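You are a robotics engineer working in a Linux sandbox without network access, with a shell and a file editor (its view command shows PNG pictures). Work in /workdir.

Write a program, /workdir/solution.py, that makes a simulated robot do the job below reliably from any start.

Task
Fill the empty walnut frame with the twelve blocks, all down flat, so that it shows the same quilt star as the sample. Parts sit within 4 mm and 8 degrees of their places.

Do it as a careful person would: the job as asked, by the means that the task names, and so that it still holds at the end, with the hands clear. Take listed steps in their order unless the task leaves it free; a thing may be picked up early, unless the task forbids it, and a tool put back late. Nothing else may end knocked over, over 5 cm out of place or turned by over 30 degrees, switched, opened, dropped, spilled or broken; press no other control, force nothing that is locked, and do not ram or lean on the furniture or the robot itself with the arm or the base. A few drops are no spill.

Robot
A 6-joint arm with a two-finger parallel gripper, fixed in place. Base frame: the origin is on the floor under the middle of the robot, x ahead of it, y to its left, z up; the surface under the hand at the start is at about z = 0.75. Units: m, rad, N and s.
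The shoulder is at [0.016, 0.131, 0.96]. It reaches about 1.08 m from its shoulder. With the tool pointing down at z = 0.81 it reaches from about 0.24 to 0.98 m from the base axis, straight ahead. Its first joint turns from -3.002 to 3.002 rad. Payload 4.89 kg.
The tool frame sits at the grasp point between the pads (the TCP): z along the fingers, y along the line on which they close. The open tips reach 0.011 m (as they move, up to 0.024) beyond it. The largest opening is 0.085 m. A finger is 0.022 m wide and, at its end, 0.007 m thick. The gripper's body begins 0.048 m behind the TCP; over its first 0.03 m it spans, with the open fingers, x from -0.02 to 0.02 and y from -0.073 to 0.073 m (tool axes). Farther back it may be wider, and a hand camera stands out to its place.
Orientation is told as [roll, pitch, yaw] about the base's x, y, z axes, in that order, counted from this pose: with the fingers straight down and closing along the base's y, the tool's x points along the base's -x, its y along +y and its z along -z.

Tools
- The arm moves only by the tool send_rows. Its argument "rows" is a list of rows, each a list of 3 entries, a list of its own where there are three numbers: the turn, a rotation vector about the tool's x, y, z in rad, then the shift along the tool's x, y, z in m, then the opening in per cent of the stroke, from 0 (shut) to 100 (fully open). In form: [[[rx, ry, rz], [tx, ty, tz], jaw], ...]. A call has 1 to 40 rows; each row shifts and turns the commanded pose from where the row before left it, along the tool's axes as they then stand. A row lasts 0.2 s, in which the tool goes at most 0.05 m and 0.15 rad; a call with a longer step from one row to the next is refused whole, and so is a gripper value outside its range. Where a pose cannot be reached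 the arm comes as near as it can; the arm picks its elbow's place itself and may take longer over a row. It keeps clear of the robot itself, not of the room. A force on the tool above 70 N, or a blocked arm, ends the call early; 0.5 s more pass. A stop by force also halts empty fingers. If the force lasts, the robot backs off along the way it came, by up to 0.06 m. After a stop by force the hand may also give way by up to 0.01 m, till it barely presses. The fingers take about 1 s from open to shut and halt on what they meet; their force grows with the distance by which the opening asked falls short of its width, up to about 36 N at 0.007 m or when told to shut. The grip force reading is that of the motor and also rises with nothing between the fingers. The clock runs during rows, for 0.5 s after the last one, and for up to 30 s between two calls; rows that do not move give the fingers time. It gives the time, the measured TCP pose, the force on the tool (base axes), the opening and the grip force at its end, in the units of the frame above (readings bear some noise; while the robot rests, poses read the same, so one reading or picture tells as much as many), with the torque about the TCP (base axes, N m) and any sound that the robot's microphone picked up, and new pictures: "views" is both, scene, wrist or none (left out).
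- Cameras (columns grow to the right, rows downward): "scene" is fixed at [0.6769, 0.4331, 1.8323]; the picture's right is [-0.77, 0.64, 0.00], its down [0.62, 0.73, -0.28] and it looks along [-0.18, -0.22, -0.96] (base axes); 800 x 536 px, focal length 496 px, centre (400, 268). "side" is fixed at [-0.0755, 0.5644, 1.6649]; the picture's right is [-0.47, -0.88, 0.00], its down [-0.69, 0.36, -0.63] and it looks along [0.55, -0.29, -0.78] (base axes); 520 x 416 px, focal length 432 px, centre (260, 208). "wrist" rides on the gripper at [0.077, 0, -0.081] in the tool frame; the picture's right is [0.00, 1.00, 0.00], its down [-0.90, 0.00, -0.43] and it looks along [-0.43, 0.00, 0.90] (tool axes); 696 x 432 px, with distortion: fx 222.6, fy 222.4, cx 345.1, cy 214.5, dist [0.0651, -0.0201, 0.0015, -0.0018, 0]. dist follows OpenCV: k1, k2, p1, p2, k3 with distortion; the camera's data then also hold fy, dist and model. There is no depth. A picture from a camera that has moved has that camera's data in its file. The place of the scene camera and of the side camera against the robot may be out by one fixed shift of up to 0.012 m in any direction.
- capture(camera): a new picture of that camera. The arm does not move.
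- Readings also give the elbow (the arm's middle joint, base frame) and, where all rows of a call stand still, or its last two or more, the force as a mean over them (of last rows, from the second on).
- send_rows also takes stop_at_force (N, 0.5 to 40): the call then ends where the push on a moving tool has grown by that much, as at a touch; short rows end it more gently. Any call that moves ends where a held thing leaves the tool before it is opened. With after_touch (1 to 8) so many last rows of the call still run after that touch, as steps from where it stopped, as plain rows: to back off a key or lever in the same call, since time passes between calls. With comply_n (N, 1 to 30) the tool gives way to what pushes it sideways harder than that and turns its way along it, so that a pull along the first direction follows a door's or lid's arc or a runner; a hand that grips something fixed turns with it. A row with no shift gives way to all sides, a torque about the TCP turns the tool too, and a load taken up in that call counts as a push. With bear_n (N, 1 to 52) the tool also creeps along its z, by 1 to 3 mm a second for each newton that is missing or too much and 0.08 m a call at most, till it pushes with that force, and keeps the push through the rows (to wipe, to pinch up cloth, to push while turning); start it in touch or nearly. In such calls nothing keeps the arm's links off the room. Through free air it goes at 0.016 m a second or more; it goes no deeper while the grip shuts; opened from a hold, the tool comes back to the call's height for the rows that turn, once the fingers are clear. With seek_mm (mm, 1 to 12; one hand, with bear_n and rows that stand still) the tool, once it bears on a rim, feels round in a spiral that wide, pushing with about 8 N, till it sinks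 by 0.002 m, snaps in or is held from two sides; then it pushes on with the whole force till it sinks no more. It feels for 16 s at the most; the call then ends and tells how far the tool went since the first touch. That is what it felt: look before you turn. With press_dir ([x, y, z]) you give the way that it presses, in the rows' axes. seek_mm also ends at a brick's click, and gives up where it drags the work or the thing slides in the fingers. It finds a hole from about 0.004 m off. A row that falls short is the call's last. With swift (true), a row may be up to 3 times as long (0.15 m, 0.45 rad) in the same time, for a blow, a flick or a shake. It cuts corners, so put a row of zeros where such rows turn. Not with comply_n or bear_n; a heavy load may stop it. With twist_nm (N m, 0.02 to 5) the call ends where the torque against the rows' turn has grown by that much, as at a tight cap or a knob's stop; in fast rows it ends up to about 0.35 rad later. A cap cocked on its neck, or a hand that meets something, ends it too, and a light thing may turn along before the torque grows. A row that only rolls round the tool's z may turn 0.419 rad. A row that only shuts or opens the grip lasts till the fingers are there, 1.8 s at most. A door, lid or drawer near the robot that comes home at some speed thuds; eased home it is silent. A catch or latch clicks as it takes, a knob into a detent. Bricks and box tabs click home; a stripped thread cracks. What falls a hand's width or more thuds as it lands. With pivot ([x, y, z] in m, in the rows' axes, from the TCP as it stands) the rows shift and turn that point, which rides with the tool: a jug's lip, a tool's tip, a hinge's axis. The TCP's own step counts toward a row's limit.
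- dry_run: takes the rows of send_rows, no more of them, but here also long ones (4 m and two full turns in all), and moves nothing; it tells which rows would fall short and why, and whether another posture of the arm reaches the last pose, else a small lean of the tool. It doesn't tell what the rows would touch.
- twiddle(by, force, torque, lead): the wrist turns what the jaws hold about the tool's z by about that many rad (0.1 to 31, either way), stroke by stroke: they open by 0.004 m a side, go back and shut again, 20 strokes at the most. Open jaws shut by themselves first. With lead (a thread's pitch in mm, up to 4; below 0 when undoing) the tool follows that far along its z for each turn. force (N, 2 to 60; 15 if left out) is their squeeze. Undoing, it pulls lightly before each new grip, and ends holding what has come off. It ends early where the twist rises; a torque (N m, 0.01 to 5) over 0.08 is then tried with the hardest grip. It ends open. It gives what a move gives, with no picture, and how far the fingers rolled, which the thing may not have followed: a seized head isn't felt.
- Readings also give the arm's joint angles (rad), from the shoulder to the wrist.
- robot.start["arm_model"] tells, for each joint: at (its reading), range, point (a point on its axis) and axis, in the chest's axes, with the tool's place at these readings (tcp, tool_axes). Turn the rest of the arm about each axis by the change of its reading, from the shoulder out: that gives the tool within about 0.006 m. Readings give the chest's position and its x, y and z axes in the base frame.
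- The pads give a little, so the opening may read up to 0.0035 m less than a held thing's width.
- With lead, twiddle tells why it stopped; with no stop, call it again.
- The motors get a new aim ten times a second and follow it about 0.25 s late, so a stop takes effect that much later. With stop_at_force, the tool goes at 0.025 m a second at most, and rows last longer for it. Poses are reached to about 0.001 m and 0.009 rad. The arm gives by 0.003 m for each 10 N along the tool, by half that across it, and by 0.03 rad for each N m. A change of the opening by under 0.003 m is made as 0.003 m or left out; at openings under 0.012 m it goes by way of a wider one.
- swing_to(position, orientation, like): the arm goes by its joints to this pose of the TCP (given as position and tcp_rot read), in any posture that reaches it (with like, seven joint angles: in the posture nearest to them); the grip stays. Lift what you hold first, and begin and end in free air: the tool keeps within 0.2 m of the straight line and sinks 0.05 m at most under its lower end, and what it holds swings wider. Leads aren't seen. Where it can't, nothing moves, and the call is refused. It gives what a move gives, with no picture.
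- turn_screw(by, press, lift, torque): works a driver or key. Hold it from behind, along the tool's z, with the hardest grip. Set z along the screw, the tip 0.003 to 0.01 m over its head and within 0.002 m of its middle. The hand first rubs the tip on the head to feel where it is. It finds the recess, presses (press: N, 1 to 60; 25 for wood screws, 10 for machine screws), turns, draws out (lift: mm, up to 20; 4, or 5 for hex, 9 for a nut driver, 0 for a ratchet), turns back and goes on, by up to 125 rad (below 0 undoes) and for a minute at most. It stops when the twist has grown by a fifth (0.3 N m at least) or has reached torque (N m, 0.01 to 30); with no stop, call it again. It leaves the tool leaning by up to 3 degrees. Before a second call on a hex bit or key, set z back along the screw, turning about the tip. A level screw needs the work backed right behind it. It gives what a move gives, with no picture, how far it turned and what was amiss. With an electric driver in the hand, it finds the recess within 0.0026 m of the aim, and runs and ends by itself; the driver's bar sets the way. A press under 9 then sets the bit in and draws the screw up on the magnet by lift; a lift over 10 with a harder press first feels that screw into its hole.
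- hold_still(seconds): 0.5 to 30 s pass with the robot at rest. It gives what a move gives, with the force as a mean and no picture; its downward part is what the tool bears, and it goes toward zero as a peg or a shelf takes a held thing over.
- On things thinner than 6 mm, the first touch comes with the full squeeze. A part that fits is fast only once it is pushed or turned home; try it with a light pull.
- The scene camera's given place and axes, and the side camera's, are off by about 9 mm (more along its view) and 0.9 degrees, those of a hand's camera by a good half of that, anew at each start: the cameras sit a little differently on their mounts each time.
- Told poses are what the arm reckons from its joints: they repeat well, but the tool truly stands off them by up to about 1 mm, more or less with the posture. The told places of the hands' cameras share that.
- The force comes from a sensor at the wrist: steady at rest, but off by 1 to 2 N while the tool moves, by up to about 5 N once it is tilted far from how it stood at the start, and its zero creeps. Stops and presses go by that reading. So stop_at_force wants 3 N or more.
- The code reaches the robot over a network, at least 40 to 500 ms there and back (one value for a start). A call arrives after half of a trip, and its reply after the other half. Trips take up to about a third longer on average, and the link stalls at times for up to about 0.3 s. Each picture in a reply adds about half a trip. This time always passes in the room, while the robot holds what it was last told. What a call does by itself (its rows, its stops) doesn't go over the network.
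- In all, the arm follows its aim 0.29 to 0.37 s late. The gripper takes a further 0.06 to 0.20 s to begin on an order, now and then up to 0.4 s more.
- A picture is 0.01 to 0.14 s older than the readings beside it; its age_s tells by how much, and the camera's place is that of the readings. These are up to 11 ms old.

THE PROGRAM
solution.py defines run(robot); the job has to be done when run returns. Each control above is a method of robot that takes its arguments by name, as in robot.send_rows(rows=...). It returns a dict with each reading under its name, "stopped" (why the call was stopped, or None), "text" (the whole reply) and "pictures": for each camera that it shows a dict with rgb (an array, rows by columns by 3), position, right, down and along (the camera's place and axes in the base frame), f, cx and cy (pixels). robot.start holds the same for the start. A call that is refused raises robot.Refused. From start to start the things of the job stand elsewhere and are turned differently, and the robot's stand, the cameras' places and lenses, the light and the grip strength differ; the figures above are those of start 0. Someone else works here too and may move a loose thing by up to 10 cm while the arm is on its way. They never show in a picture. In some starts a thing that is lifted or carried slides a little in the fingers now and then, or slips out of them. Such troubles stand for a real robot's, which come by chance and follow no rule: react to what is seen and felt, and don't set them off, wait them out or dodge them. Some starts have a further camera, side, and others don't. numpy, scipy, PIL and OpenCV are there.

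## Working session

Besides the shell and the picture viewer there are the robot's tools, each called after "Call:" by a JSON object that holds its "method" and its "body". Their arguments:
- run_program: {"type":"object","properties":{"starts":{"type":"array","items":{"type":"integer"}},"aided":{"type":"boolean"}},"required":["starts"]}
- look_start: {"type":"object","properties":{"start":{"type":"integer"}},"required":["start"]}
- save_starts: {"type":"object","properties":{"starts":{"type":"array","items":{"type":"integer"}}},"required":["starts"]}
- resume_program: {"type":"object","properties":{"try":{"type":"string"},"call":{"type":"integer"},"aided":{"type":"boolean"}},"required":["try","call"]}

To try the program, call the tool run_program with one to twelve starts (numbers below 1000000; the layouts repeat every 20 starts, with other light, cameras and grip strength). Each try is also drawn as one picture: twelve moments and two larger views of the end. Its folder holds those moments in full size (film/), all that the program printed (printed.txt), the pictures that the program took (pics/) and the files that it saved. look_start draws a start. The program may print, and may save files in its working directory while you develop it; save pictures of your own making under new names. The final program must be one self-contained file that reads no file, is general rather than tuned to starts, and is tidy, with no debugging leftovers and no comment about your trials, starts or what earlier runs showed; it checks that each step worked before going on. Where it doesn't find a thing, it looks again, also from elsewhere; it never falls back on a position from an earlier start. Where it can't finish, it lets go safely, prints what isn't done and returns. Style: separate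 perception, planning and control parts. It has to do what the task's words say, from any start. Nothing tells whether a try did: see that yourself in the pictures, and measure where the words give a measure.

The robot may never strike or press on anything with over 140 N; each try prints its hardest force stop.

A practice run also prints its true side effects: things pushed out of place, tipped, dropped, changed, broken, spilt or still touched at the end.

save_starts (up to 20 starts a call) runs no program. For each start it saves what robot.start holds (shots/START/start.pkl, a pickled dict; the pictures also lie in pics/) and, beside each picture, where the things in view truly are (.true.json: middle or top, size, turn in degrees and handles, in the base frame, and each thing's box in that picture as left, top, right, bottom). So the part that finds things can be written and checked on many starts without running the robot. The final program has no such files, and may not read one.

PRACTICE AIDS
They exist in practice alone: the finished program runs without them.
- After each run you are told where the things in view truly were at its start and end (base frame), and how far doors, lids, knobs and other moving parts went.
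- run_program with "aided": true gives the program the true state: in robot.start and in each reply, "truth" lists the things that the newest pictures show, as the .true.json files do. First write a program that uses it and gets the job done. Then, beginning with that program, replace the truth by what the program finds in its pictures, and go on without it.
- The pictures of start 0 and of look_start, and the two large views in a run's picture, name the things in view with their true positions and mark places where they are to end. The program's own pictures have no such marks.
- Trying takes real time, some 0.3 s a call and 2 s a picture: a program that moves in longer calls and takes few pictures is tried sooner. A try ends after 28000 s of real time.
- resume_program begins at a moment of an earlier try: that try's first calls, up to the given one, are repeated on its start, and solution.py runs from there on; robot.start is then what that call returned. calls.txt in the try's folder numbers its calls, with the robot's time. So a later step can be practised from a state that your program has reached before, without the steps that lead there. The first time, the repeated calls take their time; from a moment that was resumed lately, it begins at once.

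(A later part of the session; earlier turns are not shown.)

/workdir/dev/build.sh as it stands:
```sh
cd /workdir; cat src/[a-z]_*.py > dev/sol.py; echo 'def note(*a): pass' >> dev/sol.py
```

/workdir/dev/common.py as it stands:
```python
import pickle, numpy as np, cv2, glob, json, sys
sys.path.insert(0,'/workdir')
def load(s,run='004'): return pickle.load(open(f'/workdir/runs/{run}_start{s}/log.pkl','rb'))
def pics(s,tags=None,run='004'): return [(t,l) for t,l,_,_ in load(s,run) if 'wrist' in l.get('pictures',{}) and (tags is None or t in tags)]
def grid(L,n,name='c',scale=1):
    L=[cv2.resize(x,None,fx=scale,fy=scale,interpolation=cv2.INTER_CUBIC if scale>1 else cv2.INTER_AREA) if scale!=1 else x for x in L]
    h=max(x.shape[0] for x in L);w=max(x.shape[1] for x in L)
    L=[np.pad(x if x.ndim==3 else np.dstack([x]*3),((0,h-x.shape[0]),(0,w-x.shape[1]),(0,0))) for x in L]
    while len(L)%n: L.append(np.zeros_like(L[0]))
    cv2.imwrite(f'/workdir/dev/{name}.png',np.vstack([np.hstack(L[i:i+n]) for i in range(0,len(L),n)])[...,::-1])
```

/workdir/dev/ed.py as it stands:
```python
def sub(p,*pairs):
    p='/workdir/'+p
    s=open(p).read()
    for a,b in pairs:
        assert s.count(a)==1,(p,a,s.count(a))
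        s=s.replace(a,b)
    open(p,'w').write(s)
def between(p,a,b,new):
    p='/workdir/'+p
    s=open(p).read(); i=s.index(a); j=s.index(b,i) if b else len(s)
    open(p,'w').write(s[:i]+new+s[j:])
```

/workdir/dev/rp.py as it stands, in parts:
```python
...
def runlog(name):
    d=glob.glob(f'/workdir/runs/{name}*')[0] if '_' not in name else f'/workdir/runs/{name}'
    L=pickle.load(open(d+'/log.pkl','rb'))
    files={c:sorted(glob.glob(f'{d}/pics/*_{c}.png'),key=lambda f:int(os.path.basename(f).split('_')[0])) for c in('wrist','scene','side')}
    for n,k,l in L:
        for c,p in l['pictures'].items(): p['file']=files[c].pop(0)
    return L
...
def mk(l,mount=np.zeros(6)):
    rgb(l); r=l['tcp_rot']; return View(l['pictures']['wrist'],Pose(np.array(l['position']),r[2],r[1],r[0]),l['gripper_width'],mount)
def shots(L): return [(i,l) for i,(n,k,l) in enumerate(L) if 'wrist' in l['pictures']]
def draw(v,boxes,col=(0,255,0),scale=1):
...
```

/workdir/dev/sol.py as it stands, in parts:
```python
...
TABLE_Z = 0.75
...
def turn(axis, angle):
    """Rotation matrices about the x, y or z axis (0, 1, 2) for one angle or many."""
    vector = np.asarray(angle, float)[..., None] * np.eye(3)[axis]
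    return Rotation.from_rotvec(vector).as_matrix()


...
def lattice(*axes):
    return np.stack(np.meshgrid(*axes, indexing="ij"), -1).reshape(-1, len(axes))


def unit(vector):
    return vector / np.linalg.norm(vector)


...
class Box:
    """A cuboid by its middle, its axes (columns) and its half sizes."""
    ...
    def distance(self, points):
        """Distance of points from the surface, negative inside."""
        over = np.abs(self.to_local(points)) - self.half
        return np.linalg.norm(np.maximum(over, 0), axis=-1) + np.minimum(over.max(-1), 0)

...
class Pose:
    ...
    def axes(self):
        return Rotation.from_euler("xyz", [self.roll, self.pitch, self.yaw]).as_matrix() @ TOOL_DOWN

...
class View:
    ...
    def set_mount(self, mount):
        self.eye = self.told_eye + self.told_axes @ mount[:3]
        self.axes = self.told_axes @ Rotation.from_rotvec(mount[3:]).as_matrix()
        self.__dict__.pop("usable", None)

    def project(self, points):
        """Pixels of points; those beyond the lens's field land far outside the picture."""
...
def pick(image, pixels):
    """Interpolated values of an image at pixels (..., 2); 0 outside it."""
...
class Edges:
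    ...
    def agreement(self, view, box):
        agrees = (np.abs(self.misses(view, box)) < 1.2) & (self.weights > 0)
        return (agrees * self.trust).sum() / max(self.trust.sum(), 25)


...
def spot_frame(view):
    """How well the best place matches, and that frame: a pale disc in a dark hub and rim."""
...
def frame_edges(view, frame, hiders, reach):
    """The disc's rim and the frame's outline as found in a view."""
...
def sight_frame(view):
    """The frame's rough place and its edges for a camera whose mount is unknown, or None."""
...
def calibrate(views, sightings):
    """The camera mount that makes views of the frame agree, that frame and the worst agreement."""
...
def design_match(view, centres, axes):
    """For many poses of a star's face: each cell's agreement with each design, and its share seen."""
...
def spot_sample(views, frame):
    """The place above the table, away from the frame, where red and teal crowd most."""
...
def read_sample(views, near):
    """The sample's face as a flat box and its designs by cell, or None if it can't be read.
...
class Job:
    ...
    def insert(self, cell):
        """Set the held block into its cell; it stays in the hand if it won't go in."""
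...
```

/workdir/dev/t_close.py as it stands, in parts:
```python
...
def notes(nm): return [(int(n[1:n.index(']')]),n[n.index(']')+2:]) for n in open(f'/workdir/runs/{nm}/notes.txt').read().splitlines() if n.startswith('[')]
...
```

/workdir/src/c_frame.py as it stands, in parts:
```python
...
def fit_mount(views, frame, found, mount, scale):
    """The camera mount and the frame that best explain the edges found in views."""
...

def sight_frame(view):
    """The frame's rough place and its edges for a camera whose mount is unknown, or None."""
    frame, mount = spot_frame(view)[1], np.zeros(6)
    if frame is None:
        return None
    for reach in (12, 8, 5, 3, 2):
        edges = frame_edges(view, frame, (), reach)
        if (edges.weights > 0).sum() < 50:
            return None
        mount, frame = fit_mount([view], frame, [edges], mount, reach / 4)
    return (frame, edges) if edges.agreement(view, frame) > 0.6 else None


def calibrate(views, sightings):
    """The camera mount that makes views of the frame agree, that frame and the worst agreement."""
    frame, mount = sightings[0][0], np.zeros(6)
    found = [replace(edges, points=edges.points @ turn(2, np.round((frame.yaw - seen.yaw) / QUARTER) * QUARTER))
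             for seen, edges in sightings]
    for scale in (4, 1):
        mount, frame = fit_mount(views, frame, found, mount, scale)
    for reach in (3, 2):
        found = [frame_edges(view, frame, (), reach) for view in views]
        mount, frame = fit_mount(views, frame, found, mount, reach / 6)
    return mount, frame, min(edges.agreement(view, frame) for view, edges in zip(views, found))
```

View /workdir/dev/c.png

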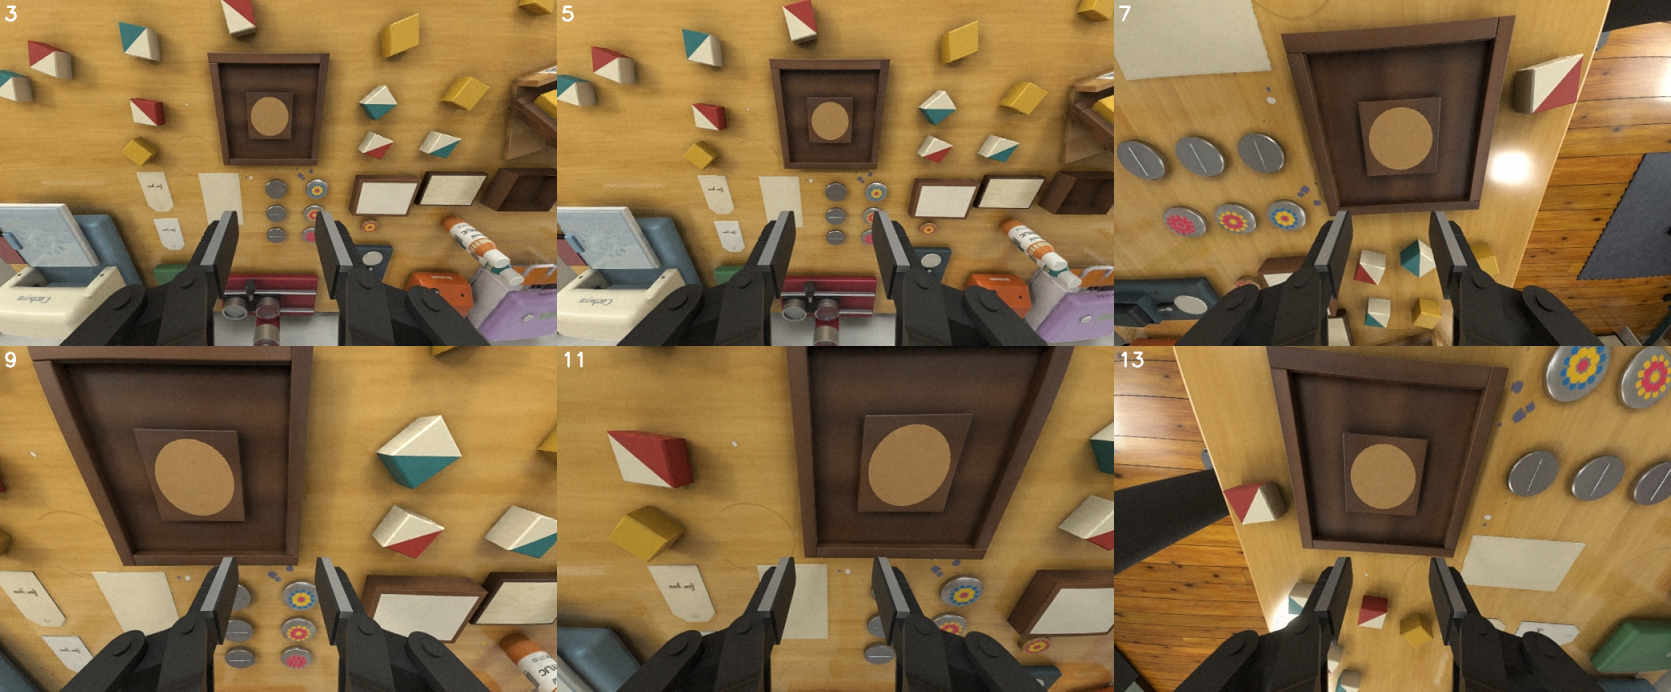

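```bash
cd /workdir/dev && cat > t_cal3.py <<'E'
from rp import *
np.set_printoptions(suppress=True,linewidth=200)
L=runlog(sys.argv[1]); S=shots(L)[1:]; out=[]
p=L[3][2]['pictures']['wrist']; print({k:v for k,v in p.items() if k not in('rgb',)})
V=[];G=[]
for i,l in S[:int(sys.argv[2])]:
    v=mk(l); m,f=spot_frame(v); g=sight_frame(v)
    mt=np.r_[(v.eye-v.told_eye)@v.told_axes,Rotation.from_matrix(v.told_axes.T@v.axes).as_rotvec()]
    print(i,round(m,2),f.centre.round(4),round(np.degrees(f.yaw),1),g and (g[0].centre.round(4),round(g[1].agreement(v,g[0]),2)),(mt*1e3).round(1))
    im=draw(v,[g[0] if g else f])
    if g:
        V.append(v);G.append(g)
        for q,w in zip(g[1].pixels,g[1].weights): cv2.circle(im,tuple(q.round().astype(int)),1,(255,0,255),-1)
    out.append(im)
m,f,a=calibrate(V[:5],G[:5]); print((m*1e3).round(1),f.centre,a,[round(frame_edges(v,f,(),2).agreement(v,f),2) for v in V[:5]])
out+=[draw(v,[f],(0,255,255)) for v in V[:5]]
grid(out,3,scale=.8)
E
python3 t_cal3.py 012_start55 6
```

```text
{'position': array([0.5857, 0.2411, 1.0749]), 'right': array([ 0.0006,  1.    , -0.    ]), 'down': array([ 0.9027, -0.0005,  0.4303]), 'along': array([ 0.4303, -0.0003, -0.9027]), 'f': 222.6, 'cx': 345.1, 'cy': 214.5, 'fy': 222.4, 'dist': array([ 0.0651, -0.0201,  0.0015, -0.0018,  0.    ]), 'model': 'radial', 'age_s': 0.016, 'file': '/workdir/runs/012_start55/pics/003_wrist.png'}
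3 0.5 [0.63 0.23 0.76] -0.4 None [ 0.  -0.7  1.5 -0.1  0.8  0.4]
5 0.54 [0.633 0.23  0.76 ] -0.6 (array([0.6374, 0.2223, 0.76  ]), np.float64(0.72)) [ 0.   2.2 -4.7  4.  -5.3 -2.5]
7 0.49 [0.627 0.233 0.76 ] -0.1 (array([0.6277, 0.2369, 0.76  ]), np.float64(0.65)) [ 0.   4.2 -8.9 -2.6 -3.1 -1.5]
9 0.48 [0.642 0.233 0.76 ] -0.8 (array([0.6366, 0.2311, 0.76  ]), np.float64(0.66)) [ 0.  -2.6  5.5  5.1 -3.9 -1.9]
11 0.41 [0.642 0.248 0.76 ] -0.1 None [-0.  -2.7  5.6 -1.4 -5.2 -2.5]
13 0.48 [0.639 0.236 0.76 ] -0.8 (array([0.6358, 0.2325, 0.76  ]), np.float64(0.65)) [ 0.  -2.3  4.7 -3.9 -2.9 -1.4]
[-2.6 -3.3  3.8 10.1  8.7 -8.9] [0.63488615 0.23037324 0.76      ] 0.4236111111111111 [np.float64(0.43), np.float64(0.44), np.float64(0.66), np.float64(0.44)]
```

View /workdir/dev/c.png

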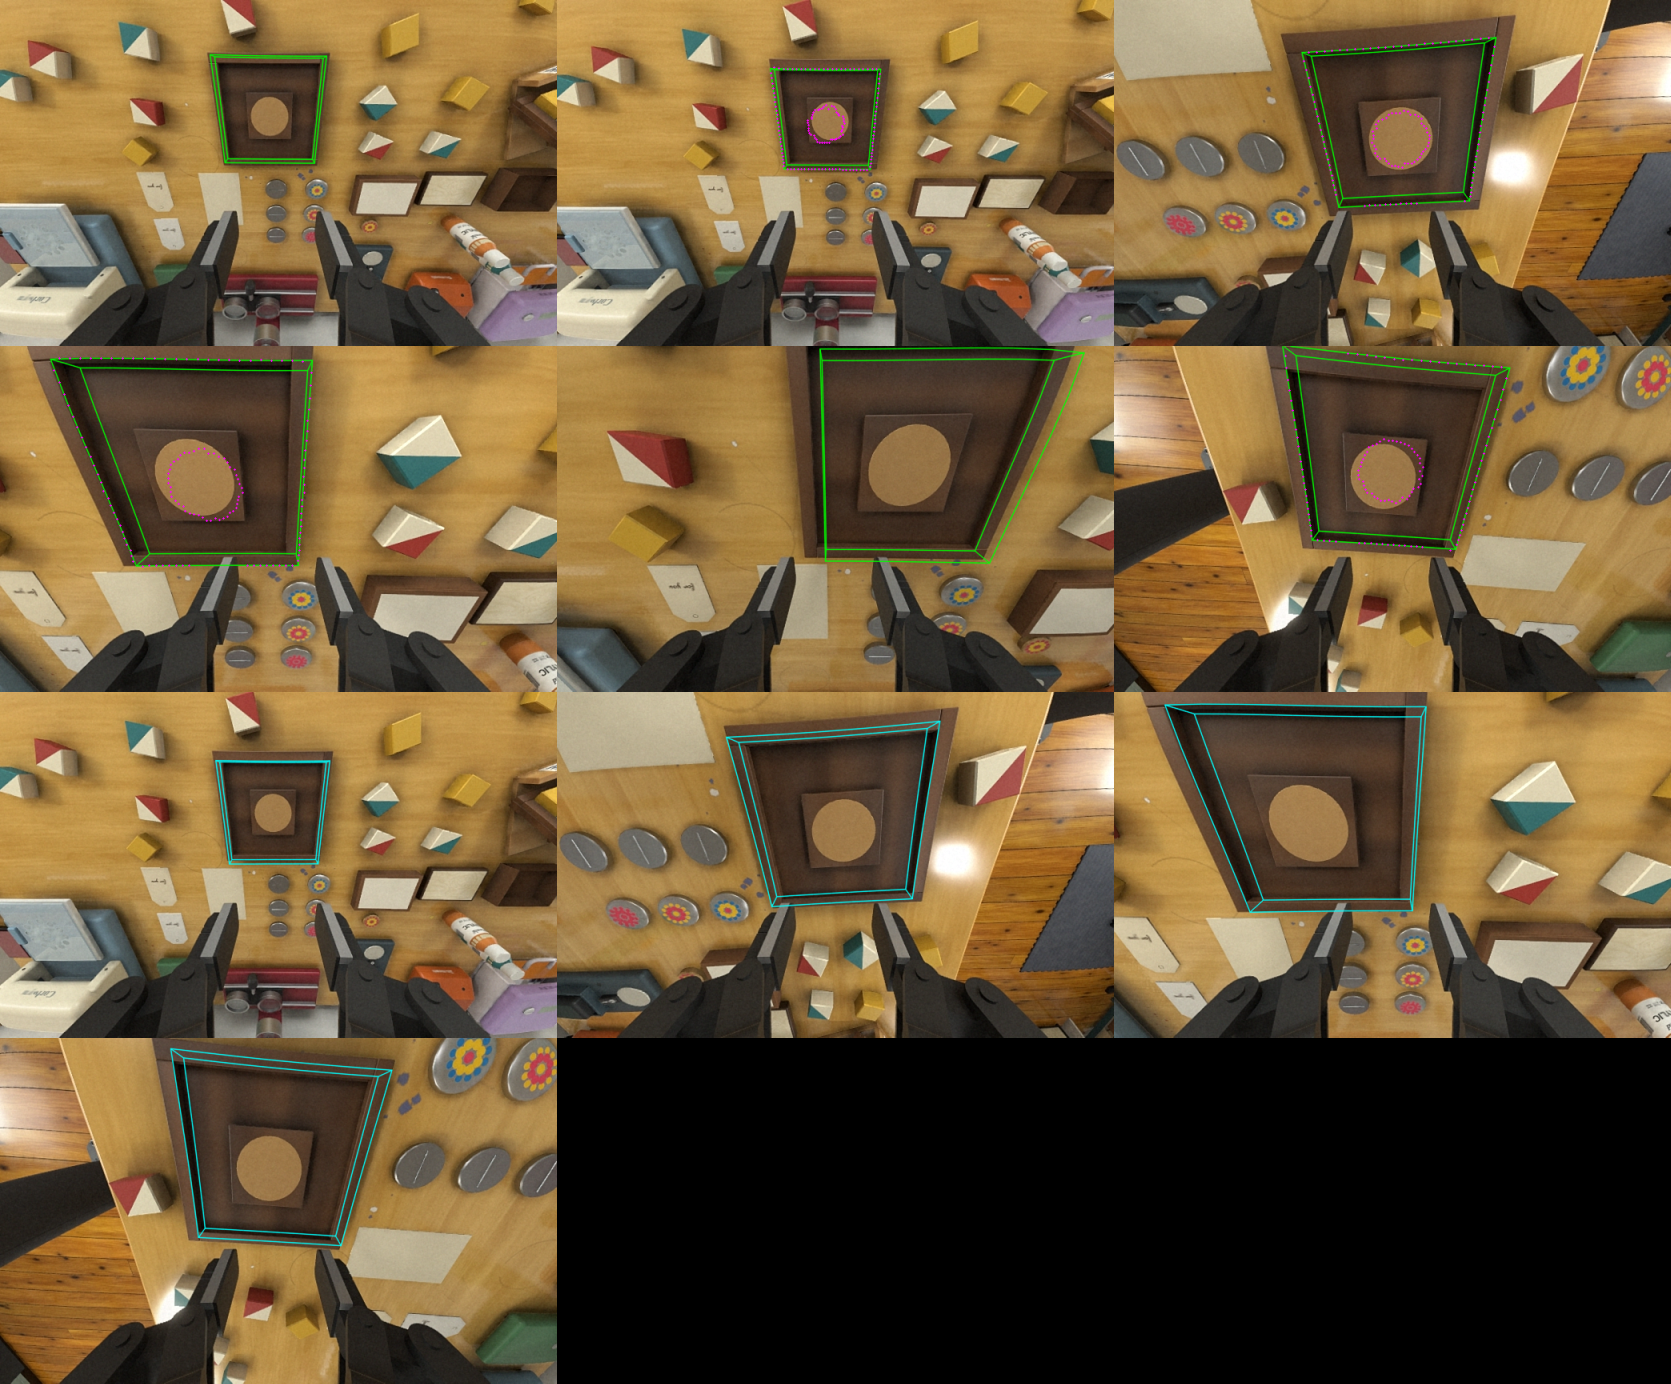

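```bash
cd /workdir && grep -h prepared runs/0{08,09,10,11,12}*/notes.txt | sed 's/.*\] \[/[/' ; python3 - <<'E'
import sys; sys.path.insert(0,'dev')
from ed import *
between('src/c_frame.py','def sight_frame','def calibrate','''def sight_frame(view):
    """The frame's rough place and its edges for a camera whose mount is unknown, or None."""
    best, most = None, 0.7
    for nearer in (0.0, 0.008, -0.008, 0.016, -0.016, 0.024, -0.024):
        mount = np.r_[0, 0, nearer, 0, 0, 0]
        view.set_mount(mount)
        frame = spot_frame(view)[1]
        if frame is None:
            continue
        for reach in (8, 5, 3, 2):
            edges = frame_edges(view, frame, (), reach)
            mount, frame = fit_mount([view], frame, [edges], mount, reach / 4)
        if len(edges.points) > 60 and edges.agreement(view, frame) > most:
            best, most = (frame, edges, mount), edges.agreement(view, frame)
        if most > 0.9:
            break
    return best


''')
sub('src/c_frame.py',('''    frame, mount = sightings[0][0], np.zeros(6)
''','''    frame, _, mount = sightings[-1]
'''),('for seen, edges in sightings]','for seen, edges, _ in sightings]'))
E
cd dev; cat > t_cal4.py <<'E'
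from rp import *
np.set_printoptions(suppress=True,linewidth=200)
rnd=np.random.default_rng(int(sys.argv[1])); amp=float(sys.argv[2])
for d in sorted(sum([glob.glob(f'/workdir/runs/{a}*') for a in sys.argv[3:]],[])):
    L=runlog(os.path.basename(d)); S=[l for i,l in shots(L)[1:6]]
    def cal(S):
        V=[];G=[];o=[]
        for l in S:
            v=mk(l); g=sight_frame(v)
            if g: V.append(v);G.append(g); v.set_mount(g[2]); o.append(round(float(g[1].agreement(v,g[0])),2))
            else: o.append(None)
        if len(V)<2: return None,None,0,o,V
        return (*calibrate(V,G),o,V)
    t=time.time(); m,f,a,o,V=cal(S); print(os.path.basename(d),(m*1e3).round(1),(f.centre*1e3).round(1),round(a,2),o,round(time.time()-t))
    if amp:
        e=rnd.choice([-1,1],6)*rnd.uniform(.5,1,6)*[.009,.009,.02,.016,.016,.016]*amp
        for l in S:
            v=mk(l,m); p=l['pictures']['wrist']; A=v.axes@Rotation.from_rotvec(-e[3:]).as_matrix()
            p['position']=v.eye-A@e[:3]; p['right'],p['down'],p['along']=A.T
        m2,f2,a,o,V=cal(S)
        print('    put',(e*1e3).round(1),'err',m2 is not None and (((m2-e)*1e3).round(1),((f2.centre-f.centre)*1e3).round(1)),round(a,2),o)
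E
(python3 t_cal4.py 0 1 012 010_start4 > /tmp/a.txt & python3 t_cal4.py 1 1 011 010_start5 009 > /tmp/b.txt; wait); cat /tmp/a.txt /tmp/b.txt
```

```text
[-0.0018  0.0047 -0.0005  0.0026  0.0056  0.001 ]
[-0.0027  0.0029 -0.0091  0.0084  0.0012 -0.0044]
[-0.0058 -0.0008  0.0035  0.0026  0.0077 -0.0023]
[ 0.0005  0.     -0.0018 -0.0012 -0.0067  0.0036]
[-0.0011  0.0018  0.0039 -0.0009  0.0147  0.0024]
[-0.0002  0.0003  0.0057 -0.0036  0.0006  0.0024]
[ 0.0034  0.0012  0.0024 -0.0044 -0.0055  0.0046]
[ 0.0025  0.0029  0.0012 -0.0035 -0.0041 -0.002 ]
[-0.     -0.0049 -0.0012  0.0003  0.0109 -0.0009]
[ 0.0012 -0.0032  0.0073 -0.0018 -0.0042 -0.0101]
[ 0.0021 -0.002   0.0026  0.0033  0.0094 -0.0037]
[-0.0008  0.0008 -0.0099  0.009  -0.0043 -0.0007]
[-0.0008  0.0008  0.0057 -0.0041  0.0034 -0.0039]
[-0.0061 -0.004  -0.0003  0.0001  0.0053  0.005 ]
[ 0.0043 -0.     -0.0004  0.0067  0.0041  0.0005]
[-0.0042 -0.0025 -0.0004  0.0002  0.005   0.0046]
[ 0.0017 -0.002  -0.0042 -0.0078 -0.0027 -0.0111]
[ 0.0057 -0.0068 -0.0027 -0.0046  0.0042 -0.0019]
[-0.0055  0.0049 -0.0011  0.0017  0.0005 -0.0066]
[ 0.003   0.0022  0.0042 -0.0107  0.0066  0.0054]
[ 0.0029  0.0019  0.001   0.0126 -0.0012 -0.0021]
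[ 0.0016  0.0004  0.0043 -0.0009  0.0025 -0.0003]
[ 0.0055  0.0011  0.008   0.0062  0.0102 -0.0077]
[ 0.0022  0.001  -0.0028  0.0055 -0.004   0.0068]
010_start41 [-0.2  0.3  5.7 -3.6  0.6  2.4] [634.2 293.4 760. ] 0.97 [0.97, 0.99, 1.0, 0.99, 0.98] 4
    put [  4.6   8.2  19.1 -12.9 -13.8 -12.3] err (array([-0. ,  0. , -0. ,  0.1,  0.1,  0.3]), array([0., 0., 0.])) 0.97 [0.97, 0.97, 0.97, 0.99, 0.91]
010_start46 [ 3.4  1.2  2.4 -4.4 -5.5  4.6] [602.3 375.  760. ] 0.88 [0.89, 0.95, 1.0, 1.0, 0.92] 8
    put [  8.4   4.7 -17.3   9.4  14.9 -12.3] err (array([ 0. , -0. ,  0. , -0.1, -0.2,  0.4]), array([-0., -0.,  0.])) 0.88 [0.89, 0.94, 1.0, 0.99, 0.95]
010_start47 [ 2.5  2.9  1.2 -3.5 -4.  -2. ] [734.2 355.  760. ] 0.98 [0.99, 0.99, 1.0, 0.98, 1.0] 4
    put [ -5.1  -7.5 -16.5 -12.9 -11.1 -16. ] err (array([-0. ,  0. ,  0. ,  0.1, -0. ,  0.2]), array([ 0., -0.,  0.])) 0.98 [0.99, 0.99, 1.0, 0.98, 0.99]
010_start48 [-0.  -4.9 -1.2  0.3 10.9 -0.9] [729.3 380.1 760. ] 0.97 [0.99, 0.99, 1.0, 0.98, 1.0] 3
    put [  7.6   6.3 -11.4  13.8  12.2  10.5] err (array([-0. , -0. , -0. , -0.2,  0.2, -0.4]), array([-0., -0.,  0.])) 0.97 [0.98, 0.95, 0.93, 0.97, 0.99]
010_start49 [  1.2  -3.2   7.3  -1.8  -4.2 -10.1] [693.3 342.6 760. ] 0.94 [0.99, 1.0, 0.99, 0.94, 0.92] 4
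    put [ -6.1  -7.1  13.2  12.8 -10.7  11.1] err (array([-0. , -0. , -0. , -0.1,  0.2, -0.5]), array([-0.,  0.,  0.])) 0.95 [0.99, 0.99, 0.99, 0.95, 0.93]
012_start53 [-5.5  4.9 -1.1  1.7  0.5 -6.6] [780.5 310.7 760. ] 0.88 [0.88, 0.98, 0.98, 0.97, 0.98] 7
    put [ -4.9   8.2 -17.9  -9.9  15.    8.5] err (array([ 0. ,  0. ,  0. ,  0.2, -0. , -0.3]), array([ 0., -0.,  0.])) 0.88 [0.9, 0.99, 0.99, 0.97, 0.99]
012_start54 [  3.    2.2   4.2 -10.7   6.7   5.4] [678.3 245.5 760. ] 1.0 [1.0, 1.0, 0.98, 1.0, 1.0] 3
    put [  8.1  -5.5  10.5 -11.2   9.6  -8.7] err (array([-0. ,  0. ,  0. ,  0.1, -0.1,  0.3]), array([ 0., -0.,  0.])) 1.0 [1.0, 0.98, 1.0, 0.99, 0.99]
012_start55 [-0.1 -6.9 15.3  0.2 -3.1 -5. ] [629.4 229.4 760. ] 0.95 [1.0, 1.0, 1.0, 0.99, 1.0] 5
    put [ 5.4  8.7 13.7 -8.8 13.  15.4] err (array([ 0. ,  0. ,  0. ,  0. ,  0. , -0.2]), array([-0., -0.,  0.])) 0.95 [1.0, 1.0, 0.99, 0.97, 0.99]
012_start56 [ 2.9  1.9  1.  12.6 -1.2 -2.2] [730.3 230.1 760. ] 0.92 [1.0, 0.95, 0.97, 0.91, 0.98] 3
    put [ -6.4  -7.3 -20.   15.6 -11.7 -14.1] err (array([ 0. ,  0. ,  0. ,  0.1, -0.1,  0.2]), array([0., 0., 0.])) 0.92 [1.0, 0.95, 0.97, 0.89, 0.98]
012_start57 [ 1.6  0.4  4.3 -0.9  2.5 -0.3] [697.9 262.8 760. ] 0.97 [1.0, 1.0, 0.99, 0.97, 1.0] 3
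    put [ -6.4  -7.8 -17.1  15.5  -8.9  13.8] err (array([-0. , -0. ,  0. , -0. ,  0.1, -0.2]), array([-0.,  0.,  0.])) 0.97 [1.0, 1.0, 0.98, 0.95, 1.0]
012_start58 [ 5.5  1.1  8.   6.2 10.2 -7.7] [730.8 380.4 760. ] 0.98 [1.0, 0.96, 0.99, 0.97, 0.98] 3
    put [  8.4   8.9  19.6   9.2  15.8 -15.1] err (array([ 0. , -0. , -0. , -0.1, -0.1,  0.2]), array([ 0., -0.,  0.])) 0.97 [1.0, 0.94, 0.98, 0.97, 0.98]
012_start59 [ 2.2  1.  -2.8  5.5 -4.   6.8] [628.2 241.3 760. ] 0.91 [0.99, 0.95, 0.99, 0.97, 0.99] 4
    put [ -8.1   8.7 -12.7 -12.3 -11.5 -15.4] err (array([ 0. ,  0. ,  0. ,  0.2, -0.3,  0.6]), array([-0.,  0.,  0.])) 0.91 [0.99, 0.91, 0.99, 0.89, 0.96]
009_start18 [-5.8 -0.8  3.5  2.6  7.7 -2.3] [730.9 379.1 760. ] 0.96 [1.0, 0.96, 1.0, 1.0, 0.99] 4
    put [ -8.8   5.9  14.2  14.6 -11.3 -12.4] err (array([-0. , -0. , -0. , -0.2,  0.1,  0.1]), array([-0.,  0.,  0.])) 0.96 [1.0, 0.96, 0.99, 0.97, 0.95]
009_start23 [ 0.5  0.  -1.8 -1.2 -6.7  3.6] [630.1 279.3 760. ] 0.92 [1.0, 0.96, 1.0, 0.92, 1.0] 4
    put [-6.  -8.  13.  11.6  9.1 11.2] err (array([ 0.1, -0. , -0. , -0.1, -0.3, -0. ]), array([ 0., -0.,  0.])) 0.92 [1.0, 0.96, 0.99, 0.92, 0.99]
009_start5 [-1.1  1.8  3.9 -0.9 14.7  2.4] [728.  276.5 760. ] 0.95 [0.99, 0.96, 0.98, 0.95, 1.0] 4
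    put [  5.8  -6.7  19.8 -15.7 -13.8  12.3] err (array([-0. ,  0. , -0. ,  0.1,  0.3, -0.3]), array([0., 0., 0.])) 0.95 [0.99, 0.96, 0.99, 0.95, 0.99]
010_start50 [ 2.1 -2.   2.6  3.3  9.4 -3.7] [693.5 322.3 760. ] 0.87 [0.92, 1.0, 1.0, 0.99, 0.87] 6
    put [  6.8  -5.   16.2 -14.2 -12.9  15.3] err (array([-0. ,  0. ,  0. ,  0.2,  0.3, -0.5]), array([-0., -0.,  0.])) 0.87 [0.92, 0.99, 0.98, 0.99, 0.87]
011_start40 [-0.8  0.8 -9.9  9.  -4.3 -0.7] [580.8 229.4 760. ] 0.95 [1.0, 1.0, 1.0, 0.99, 0.98] 3
    put [ -4.8  -7.4  18.5  12.7  10.1 -14.7] err (array([ 0. ,  0. ,  0. ,  0. , -0.2,  0.3]), array([-0.,  0.,  0.])) 0.94 [0.99, 1.0, 1.0, 0.99, 0.98]
011_start42 [-0.8  0.8  5.7 -4.1  3.4 -3.9] [747.9 403.1 760. ] 0.88 [0.88, 0.91, 0.98, 1.0, 0.88] 12
    put [ 5.2  8.2 16.8 14.3  9.5 14.4] err (array([-0. , -0. , -0. , -0.2,  0.1, -0.3]), array([-0.,  0.,  0.])) 0.88 [0.88, 0.88, 0.96, 0.98, 0.88]
011_start43 [-6.1 -4.  -0.3  0.1  5.3  5. ] [630.3 280.6 760. ] 0.87 [0.88, 0.92, 0.99, 0.89, 0.96] 10
    put [ -8.4  -8.4 -14.7 -10.2  -8.1  13.2] err (array([-0. ,  0. ,  0. ,  0.1,  0.1, -0.1]), array([ 0., -0.,  0.])) 0.88 [0.77, 0.91, 0.98, 0.89, 0.96]
011_start44 [ 4.3 -0.  -0.4  6.7  4.1  0.5] [755.7 412.2 760. ] 0.85 [0.85, 0.93, 0.99, 0.93, 0.92] 7
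    put [ -5.5   7.4 -18.1  15.7   9.2 -11.9] err (array([ 0. , -0. , -0. , -0.1, -0.2,  0.2]), array([-0.,  0.,  0.])) 0.85 [0.85, 0.9, 0.99, 0.93, 0.93]
011_start45 [-4.2 -2.5 -0.4  0.2  5.   4.6] [728.2 275.5 760. ] 0.92 [0.99, 0.96, 1.0, 0.93, 1.0] 4
    put [ -4.6   7.5  19.2 -14.6  15.1  13.3] err (array([ 0. ,  0. , -0. ,  0. , -0.1, -0.1]), array([-0., -0.,  0.])) 0.92 [0.99, 0.95, 1.0, 0.91, 0.97]
011_start51 [ 1.6 -1.7 -4.  -6.4 -4.1 -7.5] [603.5 337.6 760. ] 0.02 [1.0, 0.96, 0.95, 0.87, 0.95] 6
    put [ -8.2  -4.8  18.3   9.3  11.  -10.5] err (array([ 10.4,  -8.3,  -4.5,  -0.1, -13.9,  15.3]), array([ 7.9, 10. ,  0. ])) 0.15 [0.99, 0.95, 0.95, 0.85, 0.97]
011_start52 [ 5.7 -6.8 -2.7 -4.6  4.2 -1.9] [630.6 430.8 760. ] 0.97 [1.0, 0.95, 1.0, 0.99, 1.0] 3
    put [ -4.5   5.7  14.2  -8.8  13.1 -11. ] err (array([ 0. , -0. , -0. , -0.1, -0.2,  0.2]), array([-0.,  0.,  0.])) 0.97 [1.0, 0.94, 0.99, 0.99, 1.0]
```

```bash
cd /workdir/dev && cat > t_s2.py <<'E'
from rp import *
import re
np.set_printoptions(suppress=True,linewidth=200)
def mount_of(nm):
    return np.array([float(x) for x in re.findall(r'-?\d+\.\d*',[n for n in open(f'../runs/{nm}/notes.txt') if 'prepared' in n][0].split('[')[-1])])
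if __name__=='__main__':
  nm=sys.argv[1]; L=runlog(nm); m=mount_of(nm); V=[mk(l,m) for i,l in shots(L)[1:]][:int(sys.argv[2])]
  f=sight_frame(mk(shots(L)[2][1]))[0]
  near=spot_sample(V[:9],f); print(near); looks=[]; out=[]
  dm=sol.design_match
  for v in V[9:]:
    looks.insert(0,v); near=spot_sample(looks,f); r=read_sample(looks[:2],near) if len(looks)>1 else None
    print(near.round(3),r and r[0].centre.round(3)); im=draw(v,[Box(near,np.eye(3),np.full(3,.005))]+([r[0]] if r else [])); out.append(im)
  grid(out,3,scale=.8)
E
python3 t_s2.py 011_start42 15
```

```text
[0.752 0.902 0.84 ]
[0.818 0.854 0.84 ] None
[0.764 0.902 0.84 ] None
[0.764 0.896 0.84 ] None
[0.764 0.902 0.84 ] None
[0.758 0.896 0.84 ] None
[0.752 0.896 0.84 ] [0.712 0.827 0.842]
```

View /workdir/dev/c.png

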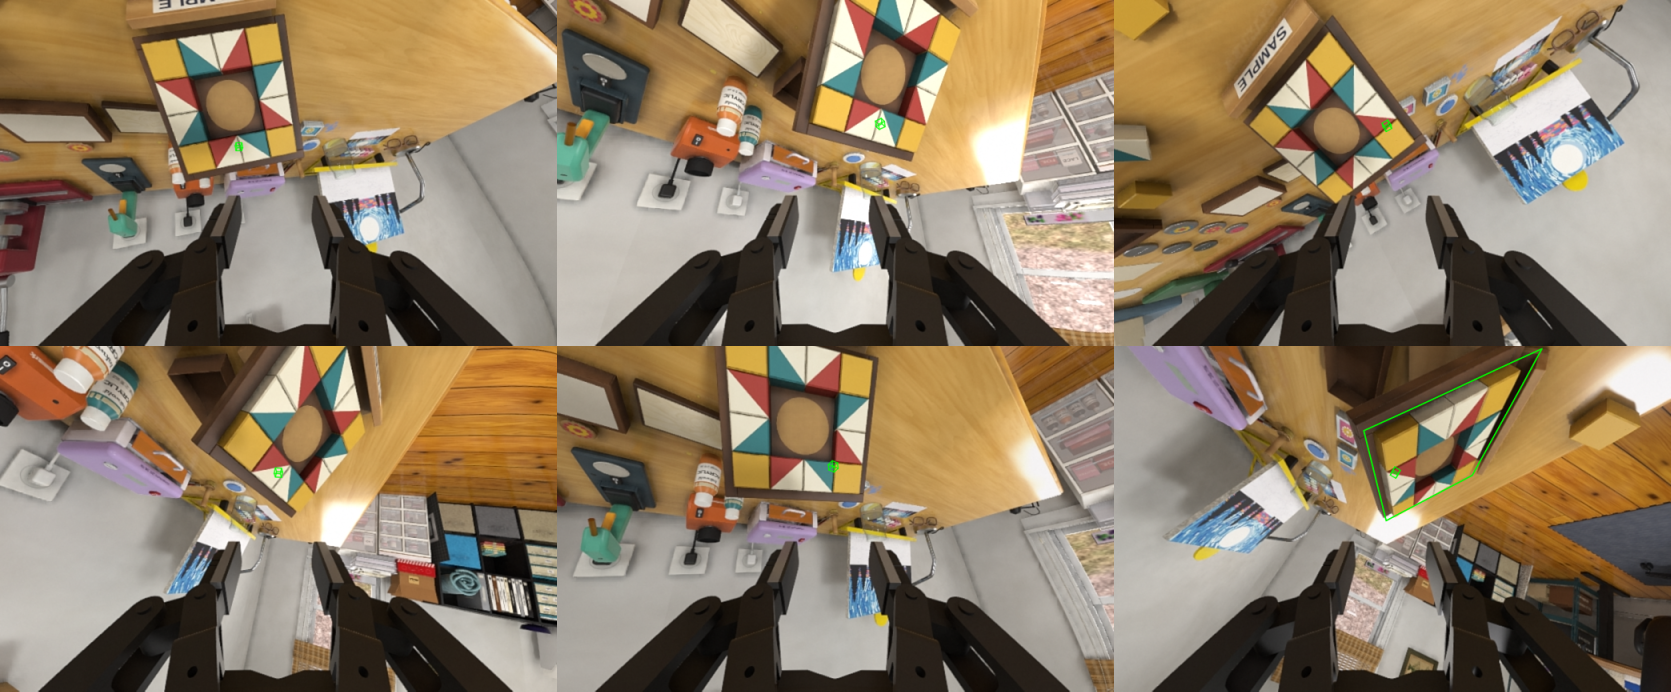

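```bash
cd /workdir && python3 - <<'E'
import sys; sys.path.insert(0,'dev')
from ed import *
between('src/e_star.py','def spot_sample','def read_sample','''def spot_sample(views, frame):
    """The place above the table, away from the frame, where red, teal and white crowd most."""
    step = 0.006
    x, y = np.arange(0.2, 1.2, step), np.arange(-0.7, 1.2, step)
    places = lattice(x, y, [TABLE_Z + 0.08])
    crowd = np.zeros((len(x), len(y)))
    for view in views:
        pixels = view.project(places).reshape(len(x), len(y), 2)
        shares = cv2.GaussianBlur(np.maximum(pick(view.paint, pixels)[..., 1:], 0), (0, 0), 0.03 / step)
        crowd += np.cbrt(shares.min(-1) ** 2 * shares[..., 2])
    crowd = np.where(frame.distance(places) > 0.1, crowd.ravel(), 0)
    return middle_of_star(views, places[crowd.argmax()])


def middle_of_star(views, place):
    """The point near a place at which the views' sight lines to the middle of the red and teal cross."""
    offsets = lattice(*[np.linspace(-0.11, 0.11, 56)] * 2)
    offsets = offsets[np.linalg.norm(offsets, axis=1) < 0.11]
    for _ in range(4):
        stiffness, pull = 0.3 * np.diag([0.01, 0.01, 1]), np.zeros(3)
        for view in views:
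            sight = unit(place - view.eye)
            around = offsets @ np.linalg.svd(sight[None])[2][1:]
            weights = pick(view.paint, view.project(place + around))[:, 1:3].clip(0).sum(1)
            stiffness += weights.sum() / 200 * (np.eye(3) - np.outer(sight, sight))
            pull += weights @ around / 200
        pull[2] += 0.3 * (TABLE_Z + 0.08 - place[2])
        place = place + np.linalg.solve(stiffness, pull)
    return place


''')
E
cd dev; cat > t_s3.py <<'E'
from t_s2 import *
mos=sol.middle_of_star
for d in sorted(sum([glob.glob(f'/workdir/runs/{a}*') for a in sys.argv[1:]],[])):
    nm=os.path.basename(d); N=open(d+'/notes.txt').read()
    if 'prepared' not in N or N.count('] cal')>1: continue
    L=runlog(nm); m=mount_of(nm); V=[mk(l,m) for i,l in shots(L)[1:12]]
    f=sight_frame(mk(shots(L)[2][1]))[0]
    G=[]
    for g in (lambda v,p:p,mos):
        sol.middle_of_star=g; G.append([spot_sample(x,f) for x in (V[:9],V[9:10],V[9:11])])
    r=read_sample(V[9:11][::-1],G[1][2]); c=r[0].centre if r else G[1][2]
    print(nm,bool(r),c.round(3),r and (round(np.degrees(r[0].yaw)),round(np.degrees(np.arccos(r[0].axes[2,2])))),'old',*[((p-c)*1e3).round().astype(int) for p in G[0]],'new',*[((p-c)*1e3).round().astype(int) for p in G[1]])
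E
(python3 t_s3.py 012 010_start4 > /tmp/a.txt & python3 t_s3.py 011 010_start5 009 008 > /tmp/b.txt; wait); cat /tmp/a.txt /tmp/b.txt
```

```text
010_start41 True [0.617 0.773 0.844] (8, 56) old [ 51  99 -14] [ 87   9 -14] [ 51  51 -14] new [  9  15 -14] [ 18   1 -14] [12  2 -8]
010_start46 True [0.663 0.856 0.846] (19, 55) old [ 41 106 -16] [119  28 -16] [ 65  88 -16] new [ 14  17 -21] [ 18   4 -16] [ 11   3 -11]
010_start47 True [0.704 0.821 0.844] (11, 55) old [ 60  99 -14] [120  21 -14] [ 66  75 -14] new [  9  16 -14] [ 18   3 -14] [11  3 -9]
010_start48 True [0.683 0.844 0.845] (27, 54) old [ 45  94 -15] [117  34 -15] [ 57  88 -15] new [  9  14 -15] [ 18   7 -15] [ 13   5 -12]
010_start49 True [0.704 0.783 0.844] (29, 56) old [ 54  83 -14] [ 96  23 -14] [ 48  71 -14] new [ 21  25 -19] [ 17   7 -14] [ 13   7 -11]
012_start53 False [0.739 0.752 0.834] None old [31 84 -4] [73  6 -4] [31 54 -4] new [-3 10 -4] [ 5 -1 -4] [0 0 0]
012_start54 False [0.676 0.713 0.836] None old [34 87 -6] [64 -3 -6] [28 51 -6] new [-3  9 -6] [ 6 -1 -6] [0 0 0]
012_start56 True [0.698 0.679 0.843] (17, 56) old [ 42  85 -13] [ 78  -5 -13] [ 42  49 -13] new [ 10  14 -13] [ 18   1 -13] [11  2 -7]
012_start57 True [0.686 0.748 0.844] (24, 56) old [ 42 100 -14] [ 90  10 -14] [ 42  58 -14] new [ 12  16 -14] [ 18   3 -14] [11  4 -8]
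012_start58 True [0.679 0.869 0.844] (13, 56) old [ 43 105 -14] [145  33 -14] [ 67  99 -14] new [  9  16 -14] [ 21   2 -14] [12  1 -8]
012_start59 True [0.57  0.672 0.844] (26, 56) old [ 26  80 -14] [ 74  -4 -14] [ 32  56 -14] new [  7  12 -14] [ 15   2 -14] [ 10   4 -10]
008_start12 True [0.579 0.883 0.845] (28, 55) old [ 29  85 -15] [ 95  37 -15] [ 47  79 -15] new [  9  13 -15] [ 16   7 -15] [ 12   6 -13]
008_start3 True [0.598 0.677 0.845] (30, 57) old [ -2 -45 -15] [ 70  39 -15] [ 34  51 -15] new [ 12  16 -26] [ 15   8 -15] [ 11   5 -12]
009_start18 True [0.679 0.867 0.846] (14, 55) old [ 49 113 -16] [151  41 -16] [ 61 107 -16] new [  9  18 -16] [ 21   4 -16] [10  2 -9]
009_start23 True [0.599 0.677 0.843] (30, 56) old [ -3 -45 -13] [ 81  45 -13] [ 33  57 -13] new [ 11  12 -21] [ 15   8 -13] [ 12   5 -11]
009_start5 True [0.686 0.767 0.845] (11, 56) old [ 48 105 -15] [108  15 -15] [ 60  57 -15] new [ 12  19 -15] [ 18   3 -15] [ 12   3 -10]
010_start50 True [0.695 0.809 0.844] (27, 55) old [ 51  99 -14] [105  21 -14] [ 51  81 -14] new [  9  17 -14] [ 15   5 -14] [10  6 -9]
011_start40 False [0.575 0.715 0.836] None old [39 91 -6] [51 -5 -6] [27 55 -6] new [-2 10 -6] [ 4 -2 -6] [0 0 0]
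011_start42 True [0.713 0.826 0.843] (22, 56) old [ 45  88 -13] [123  34 -13] [ 63  88 -13] new [  9  12 -14] [ 18   5 -13] [10  3 -8]
011_start43 True [0.599 0.679 0.844] (30, 54) old [ -3 -47 -14] [ 81  49 -14] [ 39  49 -14] new [ 13  15 -24] [ 14   8 -14] [ 11   6 -12]
011_start44 True [0.738 0.83  0.843] (6, 56) old [ 62  90 -13] [128  24 -13] [ 86  96 -13] new [ 10  11 -15] [ 17   2 -13] [10  1 -9]
011_start45 True [0.687 0.766 0.845] (11, 56) old [ 53 106 -15] [ 95  10 -15] [ 59  58 -15] new [ 11  18 -15] [ 18   3 -15] [12  4 -9]
011_start52 True [0.579 0.884 0.842] (27, 56) old [ 29  84 -12] [101  36 -12] [ 47  78 -12] new [  6  11 -12] [ 16   5 -12] [11  4 -8]
```

```bash
cd /workdir/dev; cat > t_s4.py <<'E'
from t_s2 import *
out=[]
for nm in sys.argv[1:]:
    L=runlog(nm); m=mount_of(nm); V=[mk(l,m) for i,l in shots(L)[1:12]]
    f=sight_frame(mk(shots(L)[2][1]))[0]; near=spot_sample(V[9:11],f)
    cl=sol.climb; F=[]
    def hook(*a):
        r=cl(*a); F.append(r); print('  ',a[1].round(3),r[0].round(3),round(r[1],1)); return r
    sol.climb=hook; r=read_sample(V[9:11][::-1],near); sol.climb=cl
    p=max(F,key=lambda f:f[1])[0]; b=Box(p[:3],turn(2,p[3])@turn(1,-p[4]),np.array([.07,.07,0]))
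    M,S=zip(*(design_match(v,b.centre[None],b.axes[None]) for v in V[9:11]))
    print(nm,bool(r)); M=np.sum(M,0)[0]/np.maximum(np.sum(S,0)[0],.5)[:,None]; print(np.c_[M[:,0],np.sort(M[:,1:])[:,-2:]].T.round(2))
    out+=[draw(v,[b]) for v in V[9:11]]
grid(out,2,scale=.8)
E
python3 t_s4.py 012_start53 012_start54 011_start40
```

```text
   [0.747 0.769 0.794 0.341 0.207] [0.747 0.771 0.794 0.296 0.361] 32.7
   [0.743 0.772 0.798 0.303 0.584] [0.738 0.78  0.804 0.43  0.754] 42.4
   [0.748 0.778 0.809 0.646 0.652] [0.729 0.757 0.83  0.331 0.926] 69.3
   [0.728 0.77  0.813 0.232 1.099] [0.729 0.756 0.836 0.317 0.891] 79.5
   [0.738 0.754 0.826 0.212 0.507] [0.735 0.751 0.833 0.263 0.719] 84.8
012_start53 False
[[ 0.69 -1.   -0.99  0.87 -1.   -1.   -1.   -0.91  0.69 -0.64 -0.99  0.29]
 [-0.98  0.07  0.03 -0.91  0.05 -0.05 -0.   -0.16 -0.88 -0.04  0.   -0.48]
 [-0.98  0.95  1.   -0.91  0.9   0.92  0.95  0.07 -0.87  0.42  0.54 -0.42]]
   [0.685 0.739 0.811 0.642 0.652] [0.672 0.731 0.814 0.329 0.842] 49.3
   [0.68  0.733 0.799 0.298 0.584] [0.675 0.738 0.804 0.361 0.792] 47.6
   [0.675 0.715 0.828 0.207 0.507] [0.674 0.712 0.829 0.234 0.744] 72.2
   [0.685 0.738 0.802 0.379 1.171] [0.675 0.737 0.807 0.356 0.788] 47.5
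   [0.699 0.73  0.797 1.72  0.692] [0.699 0.731 0.797 1.768 0.745] 29.6
012_start54 False
[[ 0.84 -0.97 -0.99  0.74 -1.   -1.   -1.   -0.94  0.67 -0.61 -1.    0.24]
 [-1.    0.1   0.07 -0.87  0.05 -0.01 -0.02 -0.02 -0.72 -0.04  0.01 -0.44]
 [-1.    0.85  0.97 -0.82  0.83  0.68  0.73  0.05 -0.71  0.36  0.53 -0.37]]
   [0.578 0.726 0.811 0.17  0.817] [0.575 0.712 0.826 0.24  0.787] 69.3
   [0.583 0.724 0.806 2.254 1.064] [0.586 0.727 0.784 2.345 1.119] 36.1
   [0.577 0.752 0.801 0.278 0.737] [0.569 0.726 0.824 0.302 0.889] 62.6
   [0.564 0.734 0.815 0.292 1.099] [0.574 0.739 0.808 0.33  0.822] 51.3
   [0.583 0.755 0.806 0.045 0.642] [0.575 0.741 0.807 0.35  0.817] 49.9
011_start40 False
[[ 1.   -0.83 -0.99  0.67 -0.98 -1.   -1.   -0.93  0.66 -0.49 -1.    0.19]
 [-1.    0.05  0.04 -0.8   0.05  0.09  0.01 -0.02 -0.76 -0.09  0.02 -0.47]
 [-1.    0.69  0.83 -0.78  0.76  0.52  0.72  0.03 -0.74  0.22  0.49 -0.34]]
```

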